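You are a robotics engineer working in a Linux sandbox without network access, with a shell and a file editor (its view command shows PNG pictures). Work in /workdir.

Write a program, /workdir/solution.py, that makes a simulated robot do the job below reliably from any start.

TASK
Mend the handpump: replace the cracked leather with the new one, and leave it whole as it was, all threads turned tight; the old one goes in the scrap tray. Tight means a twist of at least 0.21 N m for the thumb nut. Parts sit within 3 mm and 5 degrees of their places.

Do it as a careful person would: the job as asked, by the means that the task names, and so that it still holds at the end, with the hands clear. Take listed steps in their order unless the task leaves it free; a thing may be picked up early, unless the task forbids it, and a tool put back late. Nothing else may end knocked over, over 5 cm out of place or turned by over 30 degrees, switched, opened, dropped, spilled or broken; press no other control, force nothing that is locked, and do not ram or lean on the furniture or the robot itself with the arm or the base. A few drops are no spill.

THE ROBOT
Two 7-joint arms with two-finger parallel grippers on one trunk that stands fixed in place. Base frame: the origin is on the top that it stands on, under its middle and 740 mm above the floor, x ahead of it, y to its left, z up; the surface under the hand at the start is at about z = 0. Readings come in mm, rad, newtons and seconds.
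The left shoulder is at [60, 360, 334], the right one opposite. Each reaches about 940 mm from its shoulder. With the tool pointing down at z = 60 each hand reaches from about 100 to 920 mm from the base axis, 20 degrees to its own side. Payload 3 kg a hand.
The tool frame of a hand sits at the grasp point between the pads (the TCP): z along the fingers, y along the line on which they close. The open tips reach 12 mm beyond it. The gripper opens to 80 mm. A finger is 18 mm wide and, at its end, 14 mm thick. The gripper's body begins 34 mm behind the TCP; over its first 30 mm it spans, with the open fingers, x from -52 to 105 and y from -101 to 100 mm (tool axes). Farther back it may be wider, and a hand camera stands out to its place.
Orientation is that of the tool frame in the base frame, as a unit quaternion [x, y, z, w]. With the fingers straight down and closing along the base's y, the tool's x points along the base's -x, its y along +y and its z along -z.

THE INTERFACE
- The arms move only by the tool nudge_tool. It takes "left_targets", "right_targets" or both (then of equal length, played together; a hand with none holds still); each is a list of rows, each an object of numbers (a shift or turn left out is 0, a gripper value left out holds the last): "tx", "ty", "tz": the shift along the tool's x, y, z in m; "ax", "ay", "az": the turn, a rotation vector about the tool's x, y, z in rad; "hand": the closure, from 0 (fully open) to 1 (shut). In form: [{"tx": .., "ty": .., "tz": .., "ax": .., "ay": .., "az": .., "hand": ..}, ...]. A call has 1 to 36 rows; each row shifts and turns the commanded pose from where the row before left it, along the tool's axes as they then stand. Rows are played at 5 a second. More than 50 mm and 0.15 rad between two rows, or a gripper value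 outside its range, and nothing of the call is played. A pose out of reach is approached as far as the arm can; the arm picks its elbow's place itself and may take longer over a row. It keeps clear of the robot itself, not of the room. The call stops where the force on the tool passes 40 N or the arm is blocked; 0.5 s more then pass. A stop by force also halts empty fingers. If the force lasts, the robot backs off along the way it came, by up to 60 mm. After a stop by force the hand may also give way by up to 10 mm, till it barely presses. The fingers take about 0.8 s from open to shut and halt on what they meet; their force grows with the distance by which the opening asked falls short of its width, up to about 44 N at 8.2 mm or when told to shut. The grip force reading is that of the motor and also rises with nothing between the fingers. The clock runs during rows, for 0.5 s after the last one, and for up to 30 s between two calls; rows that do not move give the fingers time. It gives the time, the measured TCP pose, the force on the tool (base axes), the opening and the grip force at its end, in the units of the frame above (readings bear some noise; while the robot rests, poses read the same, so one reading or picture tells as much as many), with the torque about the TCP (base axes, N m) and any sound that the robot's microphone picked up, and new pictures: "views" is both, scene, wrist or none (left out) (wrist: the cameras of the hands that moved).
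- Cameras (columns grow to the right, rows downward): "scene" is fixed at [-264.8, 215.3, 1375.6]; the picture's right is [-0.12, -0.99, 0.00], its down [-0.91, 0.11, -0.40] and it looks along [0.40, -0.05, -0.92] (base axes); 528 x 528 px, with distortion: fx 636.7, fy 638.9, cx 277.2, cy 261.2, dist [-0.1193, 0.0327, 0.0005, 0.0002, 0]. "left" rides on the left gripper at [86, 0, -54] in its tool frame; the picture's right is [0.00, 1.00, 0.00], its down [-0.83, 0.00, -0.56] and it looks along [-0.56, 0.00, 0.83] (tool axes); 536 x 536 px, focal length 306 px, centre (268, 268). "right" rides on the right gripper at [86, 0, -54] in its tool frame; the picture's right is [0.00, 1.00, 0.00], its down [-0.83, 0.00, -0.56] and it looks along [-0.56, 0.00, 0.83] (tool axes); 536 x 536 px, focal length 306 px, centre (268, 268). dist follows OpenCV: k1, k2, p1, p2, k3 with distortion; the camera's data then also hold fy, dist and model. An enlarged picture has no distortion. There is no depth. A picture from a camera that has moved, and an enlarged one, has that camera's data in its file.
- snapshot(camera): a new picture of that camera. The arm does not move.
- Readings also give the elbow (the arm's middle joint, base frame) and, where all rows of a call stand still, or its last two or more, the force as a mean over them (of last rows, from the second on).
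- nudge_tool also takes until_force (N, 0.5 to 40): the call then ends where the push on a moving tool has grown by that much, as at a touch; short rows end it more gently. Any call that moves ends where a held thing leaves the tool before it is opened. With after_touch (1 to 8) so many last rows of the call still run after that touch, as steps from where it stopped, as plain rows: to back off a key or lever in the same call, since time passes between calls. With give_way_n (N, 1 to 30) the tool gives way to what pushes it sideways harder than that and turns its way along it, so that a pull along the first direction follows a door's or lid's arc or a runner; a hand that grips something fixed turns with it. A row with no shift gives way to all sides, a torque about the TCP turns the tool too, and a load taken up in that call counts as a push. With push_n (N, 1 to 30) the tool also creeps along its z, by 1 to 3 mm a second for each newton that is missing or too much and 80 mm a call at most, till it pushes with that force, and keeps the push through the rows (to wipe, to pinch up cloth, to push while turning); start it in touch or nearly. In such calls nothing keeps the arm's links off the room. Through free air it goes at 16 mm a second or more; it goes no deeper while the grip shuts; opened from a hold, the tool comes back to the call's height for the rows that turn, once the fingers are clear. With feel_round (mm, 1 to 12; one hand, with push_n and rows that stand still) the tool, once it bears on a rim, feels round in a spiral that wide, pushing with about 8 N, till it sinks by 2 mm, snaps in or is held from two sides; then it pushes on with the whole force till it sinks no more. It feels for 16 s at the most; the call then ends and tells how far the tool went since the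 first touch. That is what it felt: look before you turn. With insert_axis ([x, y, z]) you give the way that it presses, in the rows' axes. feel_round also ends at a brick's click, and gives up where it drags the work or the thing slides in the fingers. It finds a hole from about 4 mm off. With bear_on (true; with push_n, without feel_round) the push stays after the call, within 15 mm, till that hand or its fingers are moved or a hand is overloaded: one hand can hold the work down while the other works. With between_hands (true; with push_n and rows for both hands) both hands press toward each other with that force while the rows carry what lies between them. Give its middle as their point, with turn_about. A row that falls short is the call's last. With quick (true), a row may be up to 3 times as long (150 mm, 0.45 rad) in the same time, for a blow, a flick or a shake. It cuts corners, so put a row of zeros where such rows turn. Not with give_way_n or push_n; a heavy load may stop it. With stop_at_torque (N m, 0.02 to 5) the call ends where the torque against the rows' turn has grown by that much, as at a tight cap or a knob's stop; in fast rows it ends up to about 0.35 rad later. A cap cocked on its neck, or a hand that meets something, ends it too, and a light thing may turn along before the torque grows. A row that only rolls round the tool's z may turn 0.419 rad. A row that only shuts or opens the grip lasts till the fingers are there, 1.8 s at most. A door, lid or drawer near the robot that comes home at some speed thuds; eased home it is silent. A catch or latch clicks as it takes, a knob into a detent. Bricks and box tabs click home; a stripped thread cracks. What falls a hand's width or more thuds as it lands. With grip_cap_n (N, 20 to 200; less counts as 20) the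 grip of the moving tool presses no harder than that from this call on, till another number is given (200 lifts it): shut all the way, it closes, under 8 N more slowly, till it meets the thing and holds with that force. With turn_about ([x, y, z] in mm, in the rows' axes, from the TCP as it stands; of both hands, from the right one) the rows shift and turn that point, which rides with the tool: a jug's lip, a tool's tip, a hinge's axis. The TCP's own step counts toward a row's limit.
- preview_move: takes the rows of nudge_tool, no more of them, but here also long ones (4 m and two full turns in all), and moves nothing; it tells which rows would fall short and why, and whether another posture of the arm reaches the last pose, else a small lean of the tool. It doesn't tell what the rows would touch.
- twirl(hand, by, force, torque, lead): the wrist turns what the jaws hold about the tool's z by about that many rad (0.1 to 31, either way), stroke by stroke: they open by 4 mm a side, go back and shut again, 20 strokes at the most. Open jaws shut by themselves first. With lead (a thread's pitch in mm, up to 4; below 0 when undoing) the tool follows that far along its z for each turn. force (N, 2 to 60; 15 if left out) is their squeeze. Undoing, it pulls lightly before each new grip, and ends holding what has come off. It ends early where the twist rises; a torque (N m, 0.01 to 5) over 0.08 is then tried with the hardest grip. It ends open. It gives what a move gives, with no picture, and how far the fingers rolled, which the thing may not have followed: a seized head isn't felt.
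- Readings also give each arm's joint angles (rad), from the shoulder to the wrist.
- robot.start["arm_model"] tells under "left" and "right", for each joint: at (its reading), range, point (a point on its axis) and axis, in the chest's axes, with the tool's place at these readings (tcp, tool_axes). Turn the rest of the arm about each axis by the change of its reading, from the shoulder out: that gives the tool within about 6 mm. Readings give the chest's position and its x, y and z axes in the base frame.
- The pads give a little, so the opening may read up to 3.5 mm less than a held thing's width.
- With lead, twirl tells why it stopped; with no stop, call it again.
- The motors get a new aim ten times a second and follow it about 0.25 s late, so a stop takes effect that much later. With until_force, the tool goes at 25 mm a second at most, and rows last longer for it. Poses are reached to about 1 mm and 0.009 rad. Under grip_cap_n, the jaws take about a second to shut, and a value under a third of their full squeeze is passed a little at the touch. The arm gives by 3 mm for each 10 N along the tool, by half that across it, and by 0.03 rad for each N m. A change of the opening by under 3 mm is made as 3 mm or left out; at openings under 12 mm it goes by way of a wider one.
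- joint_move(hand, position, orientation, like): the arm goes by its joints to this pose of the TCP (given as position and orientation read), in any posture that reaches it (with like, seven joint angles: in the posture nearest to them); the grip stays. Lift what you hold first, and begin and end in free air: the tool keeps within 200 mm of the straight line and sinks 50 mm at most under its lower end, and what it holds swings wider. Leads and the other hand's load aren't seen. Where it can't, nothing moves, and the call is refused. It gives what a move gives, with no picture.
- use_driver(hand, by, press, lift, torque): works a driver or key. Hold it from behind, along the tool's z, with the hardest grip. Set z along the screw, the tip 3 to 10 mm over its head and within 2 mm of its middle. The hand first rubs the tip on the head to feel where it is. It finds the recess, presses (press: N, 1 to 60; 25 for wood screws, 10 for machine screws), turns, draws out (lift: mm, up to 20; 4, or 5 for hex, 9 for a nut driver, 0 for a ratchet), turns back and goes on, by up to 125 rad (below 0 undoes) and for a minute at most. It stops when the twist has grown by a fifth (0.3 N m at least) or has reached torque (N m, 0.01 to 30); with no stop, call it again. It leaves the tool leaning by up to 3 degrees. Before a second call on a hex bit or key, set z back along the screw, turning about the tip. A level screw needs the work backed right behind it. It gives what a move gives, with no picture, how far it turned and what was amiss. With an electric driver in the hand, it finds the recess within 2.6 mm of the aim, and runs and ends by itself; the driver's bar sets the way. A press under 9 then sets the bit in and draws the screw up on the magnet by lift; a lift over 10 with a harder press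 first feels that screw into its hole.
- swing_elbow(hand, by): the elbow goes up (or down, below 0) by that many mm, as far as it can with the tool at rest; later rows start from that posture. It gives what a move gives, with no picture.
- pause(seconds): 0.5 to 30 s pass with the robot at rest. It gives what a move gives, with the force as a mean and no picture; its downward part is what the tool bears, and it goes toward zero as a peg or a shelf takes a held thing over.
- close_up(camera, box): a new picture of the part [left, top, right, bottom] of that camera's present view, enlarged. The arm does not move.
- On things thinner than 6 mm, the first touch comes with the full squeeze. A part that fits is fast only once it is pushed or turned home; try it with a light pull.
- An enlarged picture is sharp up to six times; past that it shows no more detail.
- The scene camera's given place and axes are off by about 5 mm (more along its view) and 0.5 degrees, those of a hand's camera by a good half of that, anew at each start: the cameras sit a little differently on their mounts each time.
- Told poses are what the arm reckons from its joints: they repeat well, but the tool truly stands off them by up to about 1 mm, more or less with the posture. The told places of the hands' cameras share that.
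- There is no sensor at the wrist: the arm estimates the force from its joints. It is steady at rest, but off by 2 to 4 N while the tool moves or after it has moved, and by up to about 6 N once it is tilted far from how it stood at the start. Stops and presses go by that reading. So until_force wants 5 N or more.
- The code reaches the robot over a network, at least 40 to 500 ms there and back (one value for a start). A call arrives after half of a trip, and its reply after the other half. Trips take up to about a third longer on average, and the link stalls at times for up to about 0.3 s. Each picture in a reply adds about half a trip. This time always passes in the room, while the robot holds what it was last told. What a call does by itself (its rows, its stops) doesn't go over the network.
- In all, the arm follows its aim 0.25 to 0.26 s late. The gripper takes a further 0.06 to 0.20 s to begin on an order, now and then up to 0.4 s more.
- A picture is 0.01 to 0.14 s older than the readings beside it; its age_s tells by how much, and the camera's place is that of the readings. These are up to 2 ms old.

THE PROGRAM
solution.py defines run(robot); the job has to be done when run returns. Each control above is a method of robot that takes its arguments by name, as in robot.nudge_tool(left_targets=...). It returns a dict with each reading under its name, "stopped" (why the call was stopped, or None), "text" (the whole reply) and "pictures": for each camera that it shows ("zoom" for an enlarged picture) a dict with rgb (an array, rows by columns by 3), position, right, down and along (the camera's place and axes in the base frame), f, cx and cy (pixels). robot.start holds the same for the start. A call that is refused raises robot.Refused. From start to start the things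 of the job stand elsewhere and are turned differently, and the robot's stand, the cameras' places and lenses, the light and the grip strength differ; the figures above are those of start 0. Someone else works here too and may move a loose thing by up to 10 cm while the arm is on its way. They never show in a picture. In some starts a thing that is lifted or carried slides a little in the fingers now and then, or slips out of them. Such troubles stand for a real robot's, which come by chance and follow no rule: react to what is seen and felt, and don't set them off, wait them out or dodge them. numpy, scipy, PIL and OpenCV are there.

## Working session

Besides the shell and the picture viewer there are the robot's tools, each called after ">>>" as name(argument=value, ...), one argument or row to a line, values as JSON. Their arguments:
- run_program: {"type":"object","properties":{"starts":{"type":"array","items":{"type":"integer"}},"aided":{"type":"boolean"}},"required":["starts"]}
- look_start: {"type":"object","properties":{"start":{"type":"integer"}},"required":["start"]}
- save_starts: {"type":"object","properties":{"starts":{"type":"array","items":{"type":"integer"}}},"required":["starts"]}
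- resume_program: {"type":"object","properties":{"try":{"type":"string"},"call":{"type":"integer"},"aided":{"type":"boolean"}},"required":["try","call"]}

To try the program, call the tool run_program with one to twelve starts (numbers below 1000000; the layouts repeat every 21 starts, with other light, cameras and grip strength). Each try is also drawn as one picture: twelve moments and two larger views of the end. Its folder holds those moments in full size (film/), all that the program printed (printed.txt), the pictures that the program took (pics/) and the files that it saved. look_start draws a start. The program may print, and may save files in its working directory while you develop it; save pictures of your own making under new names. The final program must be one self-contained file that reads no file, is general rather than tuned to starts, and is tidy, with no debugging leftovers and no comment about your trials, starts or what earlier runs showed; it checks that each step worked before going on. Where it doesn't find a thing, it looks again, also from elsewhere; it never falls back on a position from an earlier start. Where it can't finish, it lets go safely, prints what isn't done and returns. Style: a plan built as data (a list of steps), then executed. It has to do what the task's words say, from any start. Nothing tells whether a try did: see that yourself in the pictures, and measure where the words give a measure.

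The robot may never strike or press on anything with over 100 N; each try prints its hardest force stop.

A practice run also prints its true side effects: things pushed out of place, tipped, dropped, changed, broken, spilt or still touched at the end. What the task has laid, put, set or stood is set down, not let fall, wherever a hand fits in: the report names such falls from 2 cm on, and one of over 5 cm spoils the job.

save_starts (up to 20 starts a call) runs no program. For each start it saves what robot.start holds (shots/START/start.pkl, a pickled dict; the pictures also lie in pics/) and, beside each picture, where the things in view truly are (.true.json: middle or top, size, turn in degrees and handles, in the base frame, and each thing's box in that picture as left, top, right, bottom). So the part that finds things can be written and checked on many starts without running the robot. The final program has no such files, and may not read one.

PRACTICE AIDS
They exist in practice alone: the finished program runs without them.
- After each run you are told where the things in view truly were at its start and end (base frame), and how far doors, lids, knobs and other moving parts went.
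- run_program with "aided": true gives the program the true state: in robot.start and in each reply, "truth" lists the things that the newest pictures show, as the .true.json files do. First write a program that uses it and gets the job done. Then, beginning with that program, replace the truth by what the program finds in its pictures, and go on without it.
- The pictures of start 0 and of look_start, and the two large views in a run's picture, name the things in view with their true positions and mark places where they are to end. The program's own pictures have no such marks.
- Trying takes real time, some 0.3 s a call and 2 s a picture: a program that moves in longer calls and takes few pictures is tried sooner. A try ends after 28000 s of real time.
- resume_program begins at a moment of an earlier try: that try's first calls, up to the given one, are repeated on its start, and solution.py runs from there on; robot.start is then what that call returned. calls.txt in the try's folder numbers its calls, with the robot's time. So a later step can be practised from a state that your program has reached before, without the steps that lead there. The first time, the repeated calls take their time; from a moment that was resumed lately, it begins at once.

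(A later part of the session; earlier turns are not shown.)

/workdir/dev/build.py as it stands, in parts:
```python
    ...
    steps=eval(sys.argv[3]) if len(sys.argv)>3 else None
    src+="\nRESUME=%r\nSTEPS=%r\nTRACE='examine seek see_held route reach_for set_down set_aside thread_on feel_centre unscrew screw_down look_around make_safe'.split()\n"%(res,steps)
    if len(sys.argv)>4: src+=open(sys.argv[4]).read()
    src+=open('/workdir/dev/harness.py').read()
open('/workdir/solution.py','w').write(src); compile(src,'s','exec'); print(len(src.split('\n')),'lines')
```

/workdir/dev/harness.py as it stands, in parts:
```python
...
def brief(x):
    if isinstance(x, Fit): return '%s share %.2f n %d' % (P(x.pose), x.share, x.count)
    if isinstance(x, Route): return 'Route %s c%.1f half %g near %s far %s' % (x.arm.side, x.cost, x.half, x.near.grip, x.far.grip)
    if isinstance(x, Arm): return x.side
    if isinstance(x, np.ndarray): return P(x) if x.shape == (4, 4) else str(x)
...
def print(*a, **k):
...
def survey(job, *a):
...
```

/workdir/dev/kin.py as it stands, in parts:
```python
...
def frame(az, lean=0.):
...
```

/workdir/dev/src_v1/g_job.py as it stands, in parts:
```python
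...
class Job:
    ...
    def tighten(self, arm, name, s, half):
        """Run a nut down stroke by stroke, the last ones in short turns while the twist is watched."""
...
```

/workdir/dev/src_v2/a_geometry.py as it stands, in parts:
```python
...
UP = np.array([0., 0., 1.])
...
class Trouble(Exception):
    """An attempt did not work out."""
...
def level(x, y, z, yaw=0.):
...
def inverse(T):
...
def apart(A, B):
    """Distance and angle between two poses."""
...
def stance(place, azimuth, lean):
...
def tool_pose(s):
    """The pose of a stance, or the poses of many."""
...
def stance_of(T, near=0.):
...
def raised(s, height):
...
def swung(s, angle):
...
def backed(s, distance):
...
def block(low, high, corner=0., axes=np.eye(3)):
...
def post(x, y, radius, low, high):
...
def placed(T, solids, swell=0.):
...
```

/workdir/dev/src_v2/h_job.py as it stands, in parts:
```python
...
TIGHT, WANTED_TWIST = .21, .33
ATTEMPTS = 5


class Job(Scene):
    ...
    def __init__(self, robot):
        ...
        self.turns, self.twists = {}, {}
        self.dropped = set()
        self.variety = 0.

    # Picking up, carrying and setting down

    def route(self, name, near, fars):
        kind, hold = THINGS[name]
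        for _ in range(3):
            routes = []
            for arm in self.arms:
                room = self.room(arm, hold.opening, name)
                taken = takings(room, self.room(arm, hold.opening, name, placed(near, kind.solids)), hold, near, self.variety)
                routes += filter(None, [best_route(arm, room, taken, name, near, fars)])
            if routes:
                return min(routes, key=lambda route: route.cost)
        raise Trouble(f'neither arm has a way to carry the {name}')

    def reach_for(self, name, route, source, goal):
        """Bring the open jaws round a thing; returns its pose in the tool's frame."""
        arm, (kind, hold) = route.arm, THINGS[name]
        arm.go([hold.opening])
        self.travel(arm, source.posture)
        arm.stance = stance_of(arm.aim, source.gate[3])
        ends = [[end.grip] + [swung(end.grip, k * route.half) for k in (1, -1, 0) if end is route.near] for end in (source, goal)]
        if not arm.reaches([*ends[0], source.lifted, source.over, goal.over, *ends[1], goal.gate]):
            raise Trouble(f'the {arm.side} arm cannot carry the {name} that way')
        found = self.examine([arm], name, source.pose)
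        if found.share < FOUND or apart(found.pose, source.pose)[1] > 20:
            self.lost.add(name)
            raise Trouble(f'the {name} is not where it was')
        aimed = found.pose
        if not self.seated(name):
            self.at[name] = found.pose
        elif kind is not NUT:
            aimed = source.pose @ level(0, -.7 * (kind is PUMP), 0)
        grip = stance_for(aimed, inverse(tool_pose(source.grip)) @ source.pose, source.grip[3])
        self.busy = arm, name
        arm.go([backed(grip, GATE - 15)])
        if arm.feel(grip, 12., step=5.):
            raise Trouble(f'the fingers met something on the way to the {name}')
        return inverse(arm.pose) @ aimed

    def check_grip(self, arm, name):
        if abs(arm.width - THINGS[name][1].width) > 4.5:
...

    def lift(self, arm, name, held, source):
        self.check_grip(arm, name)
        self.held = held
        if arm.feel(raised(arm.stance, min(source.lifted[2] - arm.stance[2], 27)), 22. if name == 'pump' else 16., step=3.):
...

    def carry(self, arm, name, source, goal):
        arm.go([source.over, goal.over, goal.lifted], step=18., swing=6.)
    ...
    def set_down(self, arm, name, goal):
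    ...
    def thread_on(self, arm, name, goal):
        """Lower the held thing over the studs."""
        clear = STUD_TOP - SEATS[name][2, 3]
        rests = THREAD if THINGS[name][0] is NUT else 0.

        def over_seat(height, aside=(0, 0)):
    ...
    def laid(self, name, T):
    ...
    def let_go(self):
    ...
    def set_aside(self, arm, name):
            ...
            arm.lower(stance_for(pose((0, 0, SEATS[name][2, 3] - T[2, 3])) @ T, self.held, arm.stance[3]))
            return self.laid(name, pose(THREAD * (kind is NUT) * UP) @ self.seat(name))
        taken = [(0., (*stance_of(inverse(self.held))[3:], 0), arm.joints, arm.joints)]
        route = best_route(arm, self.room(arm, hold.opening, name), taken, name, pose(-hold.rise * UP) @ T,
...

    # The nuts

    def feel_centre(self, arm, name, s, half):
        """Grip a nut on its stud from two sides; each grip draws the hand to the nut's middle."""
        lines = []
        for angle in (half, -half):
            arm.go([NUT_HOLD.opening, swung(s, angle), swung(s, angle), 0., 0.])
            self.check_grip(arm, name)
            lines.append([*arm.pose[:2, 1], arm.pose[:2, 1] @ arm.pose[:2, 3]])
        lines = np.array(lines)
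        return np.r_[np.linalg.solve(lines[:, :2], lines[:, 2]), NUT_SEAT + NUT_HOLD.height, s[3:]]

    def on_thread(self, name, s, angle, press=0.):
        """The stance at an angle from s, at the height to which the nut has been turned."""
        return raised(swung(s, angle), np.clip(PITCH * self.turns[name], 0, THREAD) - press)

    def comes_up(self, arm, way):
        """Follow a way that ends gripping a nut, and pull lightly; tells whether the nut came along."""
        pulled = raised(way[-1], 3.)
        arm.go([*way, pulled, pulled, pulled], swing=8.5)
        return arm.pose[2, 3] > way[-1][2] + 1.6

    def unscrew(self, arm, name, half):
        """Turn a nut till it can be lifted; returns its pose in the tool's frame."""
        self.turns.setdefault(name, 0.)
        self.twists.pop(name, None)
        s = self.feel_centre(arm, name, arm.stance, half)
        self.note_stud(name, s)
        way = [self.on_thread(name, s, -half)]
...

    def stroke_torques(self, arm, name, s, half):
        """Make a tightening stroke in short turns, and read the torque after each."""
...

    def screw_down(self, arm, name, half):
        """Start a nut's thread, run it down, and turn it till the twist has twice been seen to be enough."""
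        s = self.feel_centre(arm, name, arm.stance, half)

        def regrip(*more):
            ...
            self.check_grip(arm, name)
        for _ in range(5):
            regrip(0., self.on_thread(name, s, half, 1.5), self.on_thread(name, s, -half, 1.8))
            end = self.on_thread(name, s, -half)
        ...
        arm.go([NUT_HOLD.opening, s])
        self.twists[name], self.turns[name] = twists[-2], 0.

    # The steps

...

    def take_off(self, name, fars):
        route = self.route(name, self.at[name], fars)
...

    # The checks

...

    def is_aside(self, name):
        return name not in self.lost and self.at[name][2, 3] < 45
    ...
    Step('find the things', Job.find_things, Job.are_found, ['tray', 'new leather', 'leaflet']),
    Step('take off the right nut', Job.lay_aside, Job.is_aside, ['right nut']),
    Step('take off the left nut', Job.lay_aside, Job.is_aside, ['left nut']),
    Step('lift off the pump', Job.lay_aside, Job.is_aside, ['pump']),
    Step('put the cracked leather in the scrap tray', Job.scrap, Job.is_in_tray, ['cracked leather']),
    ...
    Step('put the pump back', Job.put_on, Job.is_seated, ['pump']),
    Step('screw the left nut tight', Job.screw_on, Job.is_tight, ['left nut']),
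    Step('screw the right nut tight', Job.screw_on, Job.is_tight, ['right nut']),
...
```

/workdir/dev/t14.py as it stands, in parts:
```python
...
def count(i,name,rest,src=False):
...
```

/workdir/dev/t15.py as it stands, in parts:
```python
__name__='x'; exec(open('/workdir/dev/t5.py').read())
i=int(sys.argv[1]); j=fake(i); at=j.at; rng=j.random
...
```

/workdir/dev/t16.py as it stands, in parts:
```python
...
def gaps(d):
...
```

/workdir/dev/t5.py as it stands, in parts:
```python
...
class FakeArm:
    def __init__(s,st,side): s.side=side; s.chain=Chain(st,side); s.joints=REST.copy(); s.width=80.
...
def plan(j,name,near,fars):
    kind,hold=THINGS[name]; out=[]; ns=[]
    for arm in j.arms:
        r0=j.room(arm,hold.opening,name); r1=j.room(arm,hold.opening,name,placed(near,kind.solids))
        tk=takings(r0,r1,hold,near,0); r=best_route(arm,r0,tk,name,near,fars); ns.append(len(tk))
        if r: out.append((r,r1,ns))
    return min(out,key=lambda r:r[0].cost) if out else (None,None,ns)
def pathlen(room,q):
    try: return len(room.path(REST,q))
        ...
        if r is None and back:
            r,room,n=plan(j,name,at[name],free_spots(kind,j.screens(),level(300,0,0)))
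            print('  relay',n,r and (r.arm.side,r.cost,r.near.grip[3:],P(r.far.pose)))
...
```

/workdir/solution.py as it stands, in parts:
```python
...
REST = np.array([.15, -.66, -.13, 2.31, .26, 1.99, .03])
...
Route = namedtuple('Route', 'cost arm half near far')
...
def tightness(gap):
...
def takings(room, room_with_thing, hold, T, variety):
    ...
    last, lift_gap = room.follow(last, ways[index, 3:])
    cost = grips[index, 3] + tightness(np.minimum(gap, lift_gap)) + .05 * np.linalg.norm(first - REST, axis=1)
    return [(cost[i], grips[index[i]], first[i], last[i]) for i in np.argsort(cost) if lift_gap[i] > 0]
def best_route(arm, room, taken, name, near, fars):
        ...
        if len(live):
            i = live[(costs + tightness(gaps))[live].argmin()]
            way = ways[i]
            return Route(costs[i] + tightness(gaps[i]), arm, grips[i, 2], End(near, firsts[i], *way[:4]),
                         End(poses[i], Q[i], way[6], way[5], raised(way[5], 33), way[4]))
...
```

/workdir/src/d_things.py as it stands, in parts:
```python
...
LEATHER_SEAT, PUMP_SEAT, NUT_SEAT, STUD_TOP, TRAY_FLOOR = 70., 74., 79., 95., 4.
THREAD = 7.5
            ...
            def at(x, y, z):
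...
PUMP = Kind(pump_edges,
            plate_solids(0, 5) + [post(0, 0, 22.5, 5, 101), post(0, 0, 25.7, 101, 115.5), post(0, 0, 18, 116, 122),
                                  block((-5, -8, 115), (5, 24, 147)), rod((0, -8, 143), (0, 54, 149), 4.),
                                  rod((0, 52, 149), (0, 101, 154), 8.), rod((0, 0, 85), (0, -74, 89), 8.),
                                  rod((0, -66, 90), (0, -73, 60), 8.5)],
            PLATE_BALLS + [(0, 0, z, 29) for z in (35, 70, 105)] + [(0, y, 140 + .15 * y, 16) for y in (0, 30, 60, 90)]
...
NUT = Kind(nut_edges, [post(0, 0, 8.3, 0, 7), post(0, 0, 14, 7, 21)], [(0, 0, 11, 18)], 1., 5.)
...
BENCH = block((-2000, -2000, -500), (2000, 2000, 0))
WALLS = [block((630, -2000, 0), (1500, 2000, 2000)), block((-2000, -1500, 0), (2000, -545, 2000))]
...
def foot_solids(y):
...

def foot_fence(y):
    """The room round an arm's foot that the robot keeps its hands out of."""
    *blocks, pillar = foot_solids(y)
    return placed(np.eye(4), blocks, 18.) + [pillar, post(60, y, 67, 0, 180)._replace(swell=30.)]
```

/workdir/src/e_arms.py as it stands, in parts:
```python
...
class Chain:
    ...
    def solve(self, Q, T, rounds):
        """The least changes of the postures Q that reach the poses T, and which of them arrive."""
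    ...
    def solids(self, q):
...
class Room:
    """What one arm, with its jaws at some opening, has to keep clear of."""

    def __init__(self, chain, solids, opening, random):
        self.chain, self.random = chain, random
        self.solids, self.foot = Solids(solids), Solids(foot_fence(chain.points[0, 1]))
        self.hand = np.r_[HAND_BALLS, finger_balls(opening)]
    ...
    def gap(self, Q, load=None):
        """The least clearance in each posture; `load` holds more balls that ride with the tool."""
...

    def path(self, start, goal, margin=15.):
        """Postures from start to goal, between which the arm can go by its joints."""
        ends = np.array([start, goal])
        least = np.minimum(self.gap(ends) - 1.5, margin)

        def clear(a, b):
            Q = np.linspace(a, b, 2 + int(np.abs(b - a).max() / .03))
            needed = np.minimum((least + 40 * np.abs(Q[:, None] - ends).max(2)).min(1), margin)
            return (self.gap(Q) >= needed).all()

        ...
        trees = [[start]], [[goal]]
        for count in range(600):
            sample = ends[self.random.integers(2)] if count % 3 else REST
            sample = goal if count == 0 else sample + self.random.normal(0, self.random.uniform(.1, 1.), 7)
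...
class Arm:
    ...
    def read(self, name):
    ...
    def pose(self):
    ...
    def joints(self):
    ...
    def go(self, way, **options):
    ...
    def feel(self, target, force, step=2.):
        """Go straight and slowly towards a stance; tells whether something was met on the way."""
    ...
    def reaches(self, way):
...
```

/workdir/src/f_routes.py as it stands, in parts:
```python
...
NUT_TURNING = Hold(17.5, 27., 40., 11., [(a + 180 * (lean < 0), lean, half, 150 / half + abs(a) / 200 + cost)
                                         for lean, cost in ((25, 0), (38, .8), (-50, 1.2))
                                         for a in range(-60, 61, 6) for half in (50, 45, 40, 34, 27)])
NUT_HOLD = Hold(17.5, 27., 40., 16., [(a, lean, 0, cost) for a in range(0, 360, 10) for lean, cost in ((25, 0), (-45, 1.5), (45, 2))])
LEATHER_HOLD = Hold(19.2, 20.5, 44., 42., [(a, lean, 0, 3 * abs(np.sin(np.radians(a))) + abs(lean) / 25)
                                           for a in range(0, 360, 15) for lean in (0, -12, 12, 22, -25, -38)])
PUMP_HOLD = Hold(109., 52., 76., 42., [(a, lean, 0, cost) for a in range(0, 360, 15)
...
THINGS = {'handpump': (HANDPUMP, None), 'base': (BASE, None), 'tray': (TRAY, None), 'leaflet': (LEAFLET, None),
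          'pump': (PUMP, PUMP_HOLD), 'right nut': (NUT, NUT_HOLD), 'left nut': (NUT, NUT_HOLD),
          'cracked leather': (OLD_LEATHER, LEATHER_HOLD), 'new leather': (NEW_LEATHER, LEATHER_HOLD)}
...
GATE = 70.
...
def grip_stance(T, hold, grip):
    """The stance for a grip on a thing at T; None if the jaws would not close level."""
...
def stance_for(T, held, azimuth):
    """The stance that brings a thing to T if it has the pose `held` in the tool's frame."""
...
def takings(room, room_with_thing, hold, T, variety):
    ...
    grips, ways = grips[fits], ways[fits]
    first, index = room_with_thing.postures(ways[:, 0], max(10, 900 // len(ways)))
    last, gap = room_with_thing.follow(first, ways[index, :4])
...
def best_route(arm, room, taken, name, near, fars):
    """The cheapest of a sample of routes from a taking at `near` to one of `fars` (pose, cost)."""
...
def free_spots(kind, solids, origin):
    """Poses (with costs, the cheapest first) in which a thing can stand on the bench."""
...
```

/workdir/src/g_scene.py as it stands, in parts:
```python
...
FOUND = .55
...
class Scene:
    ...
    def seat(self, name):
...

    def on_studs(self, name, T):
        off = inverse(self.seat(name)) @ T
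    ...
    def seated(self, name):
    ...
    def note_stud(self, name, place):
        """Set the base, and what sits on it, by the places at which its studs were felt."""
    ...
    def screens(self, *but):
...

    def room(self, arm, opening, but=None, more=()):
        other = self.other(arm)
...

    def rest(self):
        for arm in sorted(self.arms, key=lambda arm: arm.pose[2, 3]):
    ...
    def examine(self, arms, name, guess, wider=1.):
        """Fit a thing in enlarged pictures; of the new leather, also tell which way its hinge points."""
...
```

```bash
cd /workdir; cat > dev/ed.py <<'E'
def sub(path,a,b):
    import glob
    path=glob.glob('/workdir/src/%s_*.py'%path)[0] if len(path)==1 else path
    s=open(path).read(); assert s.count(a)==1,(path,a,s.count(a)); open(path,'w').write(s.replace(a,b))
def cut(path,a,b,new):
    "replace from the start of a up to the start of b"
    import glob
    path=glob.glob('/workdir/src/%s_*.py'%path)[0] if len(path)==1 else path
    s=open(path).read(); assert s.count(a)==1,(path,a,s.count(a)); i=s.index(a); k=s.index(b,i+1) if b else len(s); open(path,'w').write(s[:i]+new+s[k:])
E
python3 - <<'E'
exec(open('/workdir/dev/ed.py').read())
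sub('d','''def foot_fence(y):
    """The room round an arm's foot that the robot keeps its hands out of."""
    *blocks, pillar = foot_solids(y)
    return placed(np.eye(4), blocks, 18.) + [pillar, post(60, y, 67, 0, 180)._replace(swell=30.)]
''','''def foot_fence(y, leeway):
    """About the room round an arm's foot that the robot keeps its hands out of."""
    *blocks, pillar = foot_solids(y)
    return placed(np.eye(4), blocks, 18. - leeway) + [pillar, post(60, y, 67, 0, 180)._replace(swell=30. - leeway)]
''')
sub('e','''    def __init__(self, chain, solids, opening, random):''','''    def __init__(self, chain, solids, opening, random, leeway):''')
sub('e','foot_fence(chain.points[0, 1])','foot_fence(chain.points[0, 1], leeway)')
sub('e','''    def path(self, start, goal, margin=15.):
        """Postures from start to goal, between which the arm can go by its joints."""
        ends = np.array([start, goal])
        least = np.minimum(self.gap(ends) - 1.5, margin)

        def clear(a, b):
            Q = np.linspace(a, b, 2 + int(np.abs(b - a).max() / .03))
            needed = np.minimum((least + 40 * np.abs(Q[:, None] - ends).max(2)).min(1), margin)
''','''    def path(self, start, goal):
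        """Postures from start to goal, between which the arm can go by its joints."""
        ends = np.array([start, goal])
        least = self.gap(ends) - 1.5

        def clear(a, b):
            Q = np.linspace(a, b, 2 + int(np.abs(b - a).max() / .03))
            needed = np.minimum((least + 2.5 * margin * np.abs(Q[:, None] - ends).max(2)).min(1), margin)
''')
sub('e','''        for count in range(600):
''','''        for count, margin in enumerate(np.linspace(16., 6., 1500)):
''')
sub('f','''for half in (50, 45, 40, 34, 27)])''','''for half in (50, 45, 40, 34, 27, 21, 16)])''')
sub('f','''for a in range(0, 360, 15) for lean in (0, -12, 12, 22, -25, -38)])''','''for a in range(0, 360, 10) for lean in (0, -12, 10, 16, 22, -25, -38)])''')
sub('f','max(10, 900 // len(ways))','max(10, 1500 // len(ways))')
cut('g','    def room(self, arm, opening','    def rest(self)','''    def room(self, arm, opening, but=None, more=(), leeway=0.):
        other = self.other(arm)
        robot = foot_fence(other.chain.points[0, 1], leeway) + placed(np.eye(4), other.chain.solids(other.joints), 13. - leeway / 2)
        unknown = [] if 'leaflet' in self.at else [block((140, -2000, 0), (2000, 2000, 275))]
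        return Room(arm.chain, [BENCH, *WALLS, *robot, *unknown, *more, *self.solids(but)], opening, self.random, leeway)

    def travel(self, arm, posture):
        arm.travel(self.room(arm, arm.width).path(arm.joints, posture))

''')
cut('h','    # Picking up, carrying and setting down','    def check_grip','''    # Picking up, carrying and setting down

    def takings(self, arm, name, hold, T, leeway):
        room = self.room(arm, hold.opening, name, (), leeway)
        with_thing = self.room(arm, hold.opening, name, placed(T, THINGS[name][0].solids), leeway)
        return room, takings(room, with_thing, hold, T, self.variety)

    def arrive(self, arm, opening, posture, way):
        """Go to the gate of a way; stay there only if the robot itself finds the rest of it in reach."""
        try:
            arm.go([opening])
            self.travel(arm, posture)
            arm.stance = stance_of(arm.aim, way[0][3])
            if arm.reaches(way[1:]):
                return True
        except Trouble as why:
            print(why)
        self.rest()
        return False

    def start_route(self, name, near, fars, inward=False):
        """Bring an arm to the gate of a route from `near` to one of `fars`, or back: (arm, source, goal) or None."""
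        hold = THINGS[name][1]
        for leeway in LEEWAYS:
            routes = [best_route(arm, *self.takings(arm, name, hold, near, leeway), name, near, fars) for arm in self.arms]
            for _, arm, *ends in sorted(filter(None, routes), key=lambda route: route.cost):
                source, goal = ends[::-1] if inward else ends
                way = [source.gate, source.grip, source.lifted, source.over, goal.over, goal.grip, goal.gate]
                if self.arrive(arm, hold.opening, source.posture, way):
                    return arm, source, goal
        return None

    def reach_for(self, arm, name, T, planned):
        """From the gate, bring the open jaws round a thing; returns its pose in the tool's frame."""
        kind = THINGS[name][0]
        found = self.examine([arm], name, T)
        if found.share < FOUND or apart(found.pose, T)[1] > 20:
            self.lost.add(name)
            raise Trouble(f'the {name} is not where it was')
        aimed = found.pose
        if not self.seated(name):
            self.at[name] = found.pose
        elif kind is not NUT or name in self.felt:
            aimed = T @ level(0, -.7 * (kind is PUMP), 0)
        grip = stance_for(aimed, inverse(tool_pose(planned)) @ T, planned[3])
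        self.busy = arm, name
        arm.go([backed(grip, GATE - 15)])
        if arm.feel(grip, 12., step=5.):
            raise Trouble(f'the fingers met something on the way to the {name}')
        return inverse(arm.pose) @ aimed

''')
cut('h','    def lift(self','    def carry','''    def pick_up(self, arm, name, source):
        held = self.reach_for(arm, name, source.pose, source.grip)
        arm.go([0., 0.])
        self.check_grip(arm, name)
        self.held = held
        if arm.feel(raised(arm.stance, min(source.lifted[2] - arm.stance[2], 27)), 22. if name == 'pump' else 16., step=3.):
            if name in self.turns:
                self.turns[name] = TURNS - .5
            raise Trouble(f'the {name} does not come free')
        arm.go([source.lifted], step=10.)

''')
sub('h','''                self.check_grip(arm, name)
                return self.laid(name, pose(rests * UP) @ self.seat(name))''','''                self.check_grip(arm, name)
                return self.laid(name, self.rests_on_studs(name))''')
sub('h','''return self.laid(name, pose(THREAD * (kind is NUT) * UP) @ self.seat(name))''','''return self.laid(name, self.rests_on_studs(name))''')
sub('h','''        rests = THREAD if THINGS[name][0] is NUT else 0.
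''','''        rests = THREAD * (THINGS[name][0] is NUT)
''')
sub('g','''    def on_studs(self, name, T):''','''    def rests_on_studs(self, name):
        """The pose of a thing that is put over the studs and let go."""
        return pose(THREAD * (THINGS[name][0] is NUT) * UP) @ self.seat(name)

    def on_studs(self, name, T):''')
sub('h','''stance_of(inverse(self.held))[3:], 0), arm''','''stance_of(inverse(self.held))[3:], 0), arm''')
cut('h','    # The nuts','    def on_thread','''    # The nuts

    def reach_nut(self, name):
        """Bring a hand round a nut on its stud: the arm, its stance over the seat, and half its stroke."""
        self.rest()
        for leeway in LEEWAYS:
            options = [(*option, arm) for arm in self.arms for option in self.takings(arm, name, NUT_TURNING, self.seat(name), leeway)[1][:1]]
            for _, grip, posture, _, arm in sorted(options, key=lambda option: option[0]):
                s, half = grip_stance(self.seat(name), NUT_TURNING, grip), grip[2]
                way = [backed(s, GATE), s] + [raised(swung(s, k * half), h) for k, h in ((-1, 0), (1, 0), (1, 11), (-1, 11))]
                if self.arrive(arm, NUT_TURNING.opening, posture, way):
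                    self.reach_for(arm, name, self.at[name], raised(s, self.at[name][2, 3] - NUT_SEAT))
                    return arm, self.feel_centre(arm, name, half), half
        raise Trouble(f'neither arm has a way to turn the {name}')

    def feel_centre(self, arm, name, half):
        """Grip a nut on its stud from two sides; each grip draws the hand to the nut's middle."""
        s, lines = arm.stance, []
        for angle in (half, -half):
            arm.go([NUT_HOLD.opening, swung(s, angle), swung(s, angle), 0., 0.])
            self.check_grip(arm, name)
            lines.append([*arm.pose[:2, 1], arm.pose[:2, 1] @ arm.pose[:2, 3]])
        lines = np.array(lines)
        s = np.r_[np.linalg.solve(lines[:, :2], lines[:, 2]), NUT_SEAT + NUT_HOLD.height, s[3:]]
        self.note_stud(name, s)
        return s

''')
cut('h','    def unscrew','    def stroke_torques','''    def undo(self, name):
        """Turn a nut till it is off its thread, and leave it on the stud."""
        arm, s, half = self.reach_nut(name)
        self.turns.setdefault(name, 0.)
        way = [self.on_thread(name, s, -half)]
        while self.turns[name] < 2 * TURNS:
            self.turns[name] += half / 180
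            end = self.on_thread(name, s, half)
            free = self.comes_up(arm, way + [0., end])
            self.check_grip(arm, name)
            self.at[name] = pose((end[2] - s[2]) * UP) @ self.seat(name)
            if free:
                self.turns[name], self.at[name] = TURNS, self.rests_on_studs(name)
                self.loose.add(name)
                arm.go([end, NUT_HOLD.opening, self.on_thread(name, s, 0.)])
                return self.let_go()
            way = [end, NUT_HOLD.opening] + [self.on_thread(name, s, -half)] * 2
        raise Trouble(f'the {name} does not come off')

''')
sub('h','''            if name in self.turns:
                self.turns[name] = TURNS - .5
''','''            self.loose.discard(name)
''')
sub('h','''        self.dropped = set()
''','''        self.loose, self.dropped = set(), set()
''')
sub('h','''    def screw_down(self, arm, name, half):
        """Start a nut's thread, run it down, and turn it till the twist has twice been seen to be enough."""
        s = self.feel_centre(arm, name, arm.stance, half)
''','''    def tighten(self, name):
        """Start a nut's thread, run it down, and turn it till the twist has twice been seen to be enough."""
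        if not self.seated(name):
            self.put_on(name)
        arm, s, half = self.reach_nut(name)
''')
sub('h','''        self.twists[name], self.turns[name] = twists[-2], 0.
''','''        self.twists[name], self.turns[name] = twists[-2], 0.
        self.let_go()
''')
sub('h','''        for _ in range(5):
            regrip(''','''        for _ in range(int(270 / half)):
            regrip(''')
cut('h','    def take_off','    # The checks','''    def move_thing(self, name, fars):
        """Carry a thing to one of several poses on the bench or in the tray."""
        arm, source, goal = self.start_route(name, self.at[name], fars) or self.no_way(name)
        self.pick_up(arm, name, source)
        self.carry(arm, name, source, goal)
        self.set_down(arm, name, goal)
        self.let_go()

    def no_way(self, name):
        raise Trouble(f'neither arm has a way to carry the {name}')

    def lay_aside(self, name):
        if THINGS[name][0] is NUT and self.seated(name) and name not in self.loose:
            self.undo(name)
        self.survey()
        self.move_thing(name, free_spots(THINGS[name][0], self.screens(), self.at[name]))

    def scrap(self, name):
        self.survey()
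        self.move_thing(name, [(self.at['tray'] @ level(0, 0, TRAY_FLOOR, yaw), 0.) for yaw in (0, 180)])

    def put_on(self, name):
        """Put a thing over the studs; if no arm can do that from where it lies, lay it in the open first."""
        kind = THINGS[name][0]

        def start():
            self.survey()
            fars = [(self.at[name] @ level(0, 0, 0, yaw), 0.) for yaw in (range(0, 360, 10) if kind is NUT else [0])]
            return self.start_route(name, self.rests_on_studs(name), fars, inward=True)
        started = start()
        if not started:
            self.move_thing(name, free_spots(kind, self.screens(), self.at['base'] @ level(0, 160, 0)))
        arm, source, goal = started or start() or self.no_way(name)
        self.pick_up(arm, name, source)
        self.carry(arm, name, source, goal)
        self.thread_on(arm, name, goal)
        self.let_go()

''')
sub('h','''    def is_aside(self, name):''','''    def is_undone(self, name):
        return name in self.loose

    def is_aside(self, name):''')
cut('h',"    Step('take off the right nut'","    Step('lift off the pump'","""    Step('undo the right nut', Job.undo, Job.is_undone, ['right nut']),
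    Step('lay the right nut aside', Job.lay_aside, Job.is_aside, ['right nut']),
    Step('undo the left nut', Job.undo, Job.is_undone, ['left nut']),
    Step('lay the left nut aside', Job.lay_aside, Job.is_aside, ['left nut']),
""")
cut('h',"    Step('screw the left nut tight'","]\n\n\ndef run","""    Step('put the left nut on', Job.put_on, Job.is_seated, ['left nut']),
    Step('turn the left nut tight', Job.tighten, Job.is_tight, ['left nut']),
    Step('put the right nut on', Job.put_on, Job.is_seated, ['right nut']),
    Step('turn the right nut tight', Job.tighten, Job.is_tight, ['right nut']),
""")
sub('h','''ATTEMPTS = 5
''','''ATTEMPTS = 5
LEEWAYS = 0., 0., 6., 6., 12., 12.
''')
sub('dev/build.py',"examine seek see_held route reach_for set_down set_aside thread_on feel_centre unscrew screw_down look_around make_safe","examine seek see_held start_route arrive reach_nut reach_for set_down set_aside thread_on feel_centre look_around make_safe")
sub('dev/harness.py',"""    if isinstance(x, Route): return 'Route %s c%.1f half %g near %s far %s' % (x.arm.side, x.cost, x.half, x.near.grip, x.far.grip)
""","""    if isinstance(x, End): return 'End%s' % x.grip
""")
sub('dev/t5.py',"""    kind,hold=THINGS[name]; out=[]; ns=[]
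    for arm in j.arms:
        r0=j.room(arm,hold.opening,name); r1=j.room(arm,hold.opening,name,placed(near,kind.solids))
        tk=takings(r0,r1,hold,near,0); r=best_route(arm,r0,tk,name,near,fars); ns.append(len(tk))
        if r: out.append((r,r1,ns))
""","""    kind,hold=THINGS[name]; out=[]; ns=[]
    for lw in LEEWAYS:
      for arm in j.arms:
        r0,tk=j.takings(arm,name,hold,near,lw); r=best_route(arm,r0,tk,name,near,fars); ns.append(len(tk))
        if r: out.append((r,j.room(arm,hold.opening),ns))
      if out: break
""")
sub('dev/t5.py',"level(300,0,0)","B@level(0,160,0)")
E
export OMP_NUM_THREADS=1; (python3 dev/t5.py 1 4 5 6 > dev/t5a.txt 2>&1 & python3 dev/t5.py 15 16 17 18 > dev/t5b.txt 2>&1; wait); cat dev/t5a.txt dev/t5b.txt | grep -E -e '---|NO|relay|Error|turn l|new' 
```

```text
--- 1 [186. -70.] [ 120. -231.]
turn l l n100 c5.9 [-36.  38.  34.] p2 | r n404 c4.3 [-12.  25.  40.] p3
new lea 1 l c5.7 [669, 269] [10. 16.] far [ 120. -231.   94.] path 2 2 t 8 0
--- 4 [186.  30.] [ 255. -247.]
turn l l n5 c11.9 [120. -50.  16.] p2 | r n291 c4.3 [-18.  25.  45.] p4
new lea 1 l c2.3 [390, 599] [-80.   0.] far [ 255. -247.  -77.] path 4 4 t 12 3
--- 5 [136. -20.] [  -2. -198.]
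turn l l n9 c7.0 [-30.  38.  27.] p2 | r n265 c4.3 [-12.  25.  40.] p3
new lea 1 l c3.7 [425, 267, 433, 282, 424, 274] [80. 16.] far [  -2. -198.   63.] path 3 3 t 27 1
--- 6 [136. -20.] [  75. -217.]
turn l l n9 c7.0 [-30.  38.  27.] p2 | r n258 c4.3 [-12.  25.  40.] p3
new lea 1 l c5.4 [401, 260] [ 0. 16.] far [  75. -217.   58.] path 2 3 t 10 0
--- 15 [136.  80.] [ 170. -113.]
turn l l n0 | r n87 c8.2 [-42.  25.  21.] p6
new lea 1 l c2.2 [157, 523] [-90.  16.] far [ 170. -113.  -43.] path 2 2 t 8 0
--- 16 [136.  80.] [  78. -171.]
turn l l n0 | r n79 c8.2 [-42.  25.  21.] p4
cracked 0 r c1.6 [156, 511] [-90.   0.] far [ 308.  334. -120.] path 2 NOPATH t 9 8
  relay [176, 17] ('left', np.float64(3.470715602334153), array([54., 10.]), '(210.0 -180.0 0.0 y-90.0 t0.0)')
new lea 1 l c1.7 [158, 469] [-90.  16.] far [ 210. -180.  -90.] path 2 3 t 74 0
--- 17 [136. -20.] [   7. -177.]
turn l l n5 c11.9 [120. -50.  16.] p2 | r n243 c4.3 [-12.  25.  40.] p4
new lea 1 l c4.9 [381, 254] [10. 10.] far [   7. -177.   47.] path 3 3 t 10 1
--- 18 [186.  30.] [ 173. -226.]
turn l l n5 c11.9 [120. -50.  16.] p2 | r n290 c4.3 [-18.  25.  45.] p4
new lea 1 l c3.2 [432, 589] [50.  0.] far [ 173. -226.   61.] path 2 3 t 10 0
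```

```bash
cd /workdir; python3 - <<'E'
exec(open('/workdir/dev/ed.py').read())
sub('f','''            i = live[(costs + tightness(gaps))[live].argmin()]
            way = ways[i]
            return Route(costs[i] + tightness(gaps[i]), arm,''','''            costs += tightness(gaps) + .1 * np.linalg.norm((Q - REST)[:, :6], axis=1)
            i = live[costs[live].argmin()]
            way = ways[i]
            return Route(costs[i], arm,''')
sub('f','''.05 * np.linalg.norm(first - REST, axis=1)''','''.1 * np.linalg.norm((first - REST)[:, :6], axis=1)''')
sub('h','''    def arrive(self, arm, opening, posture, way):
        """Go to the gate of a way; stay there only if the robot itself finds the rest of it in reach."""
        try:
            arm.go([opening])
            self.travel(arm, posture)
''','''    def arrive(self, arm, opening, first, last, way):
        """Go to the first posture of a way, if there is a path back from its last; stay if the robot finds it in reach."""
        try:
            arm.go([opening])
            self.room(arm, opening).path(last, REST)
            self.travel(arm, first)
''')
sub('h','self.arrive(arm, hold.opening, source.posture, way)','self.arrive(arm, hold.opening, source.posture, goal.posture, way)')
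sub('h','self.arrive(arm, NUT_TURNING.opening, posture, way)','self.arrive(arm, NUT_TURNING.opening, posture, posture, way)')
E
python3 dev/build.py dev; python3 -m pyflakes solution.py 2>&1 | head
```

```text
1663 lines
python3.13: No module named pyflakes
```

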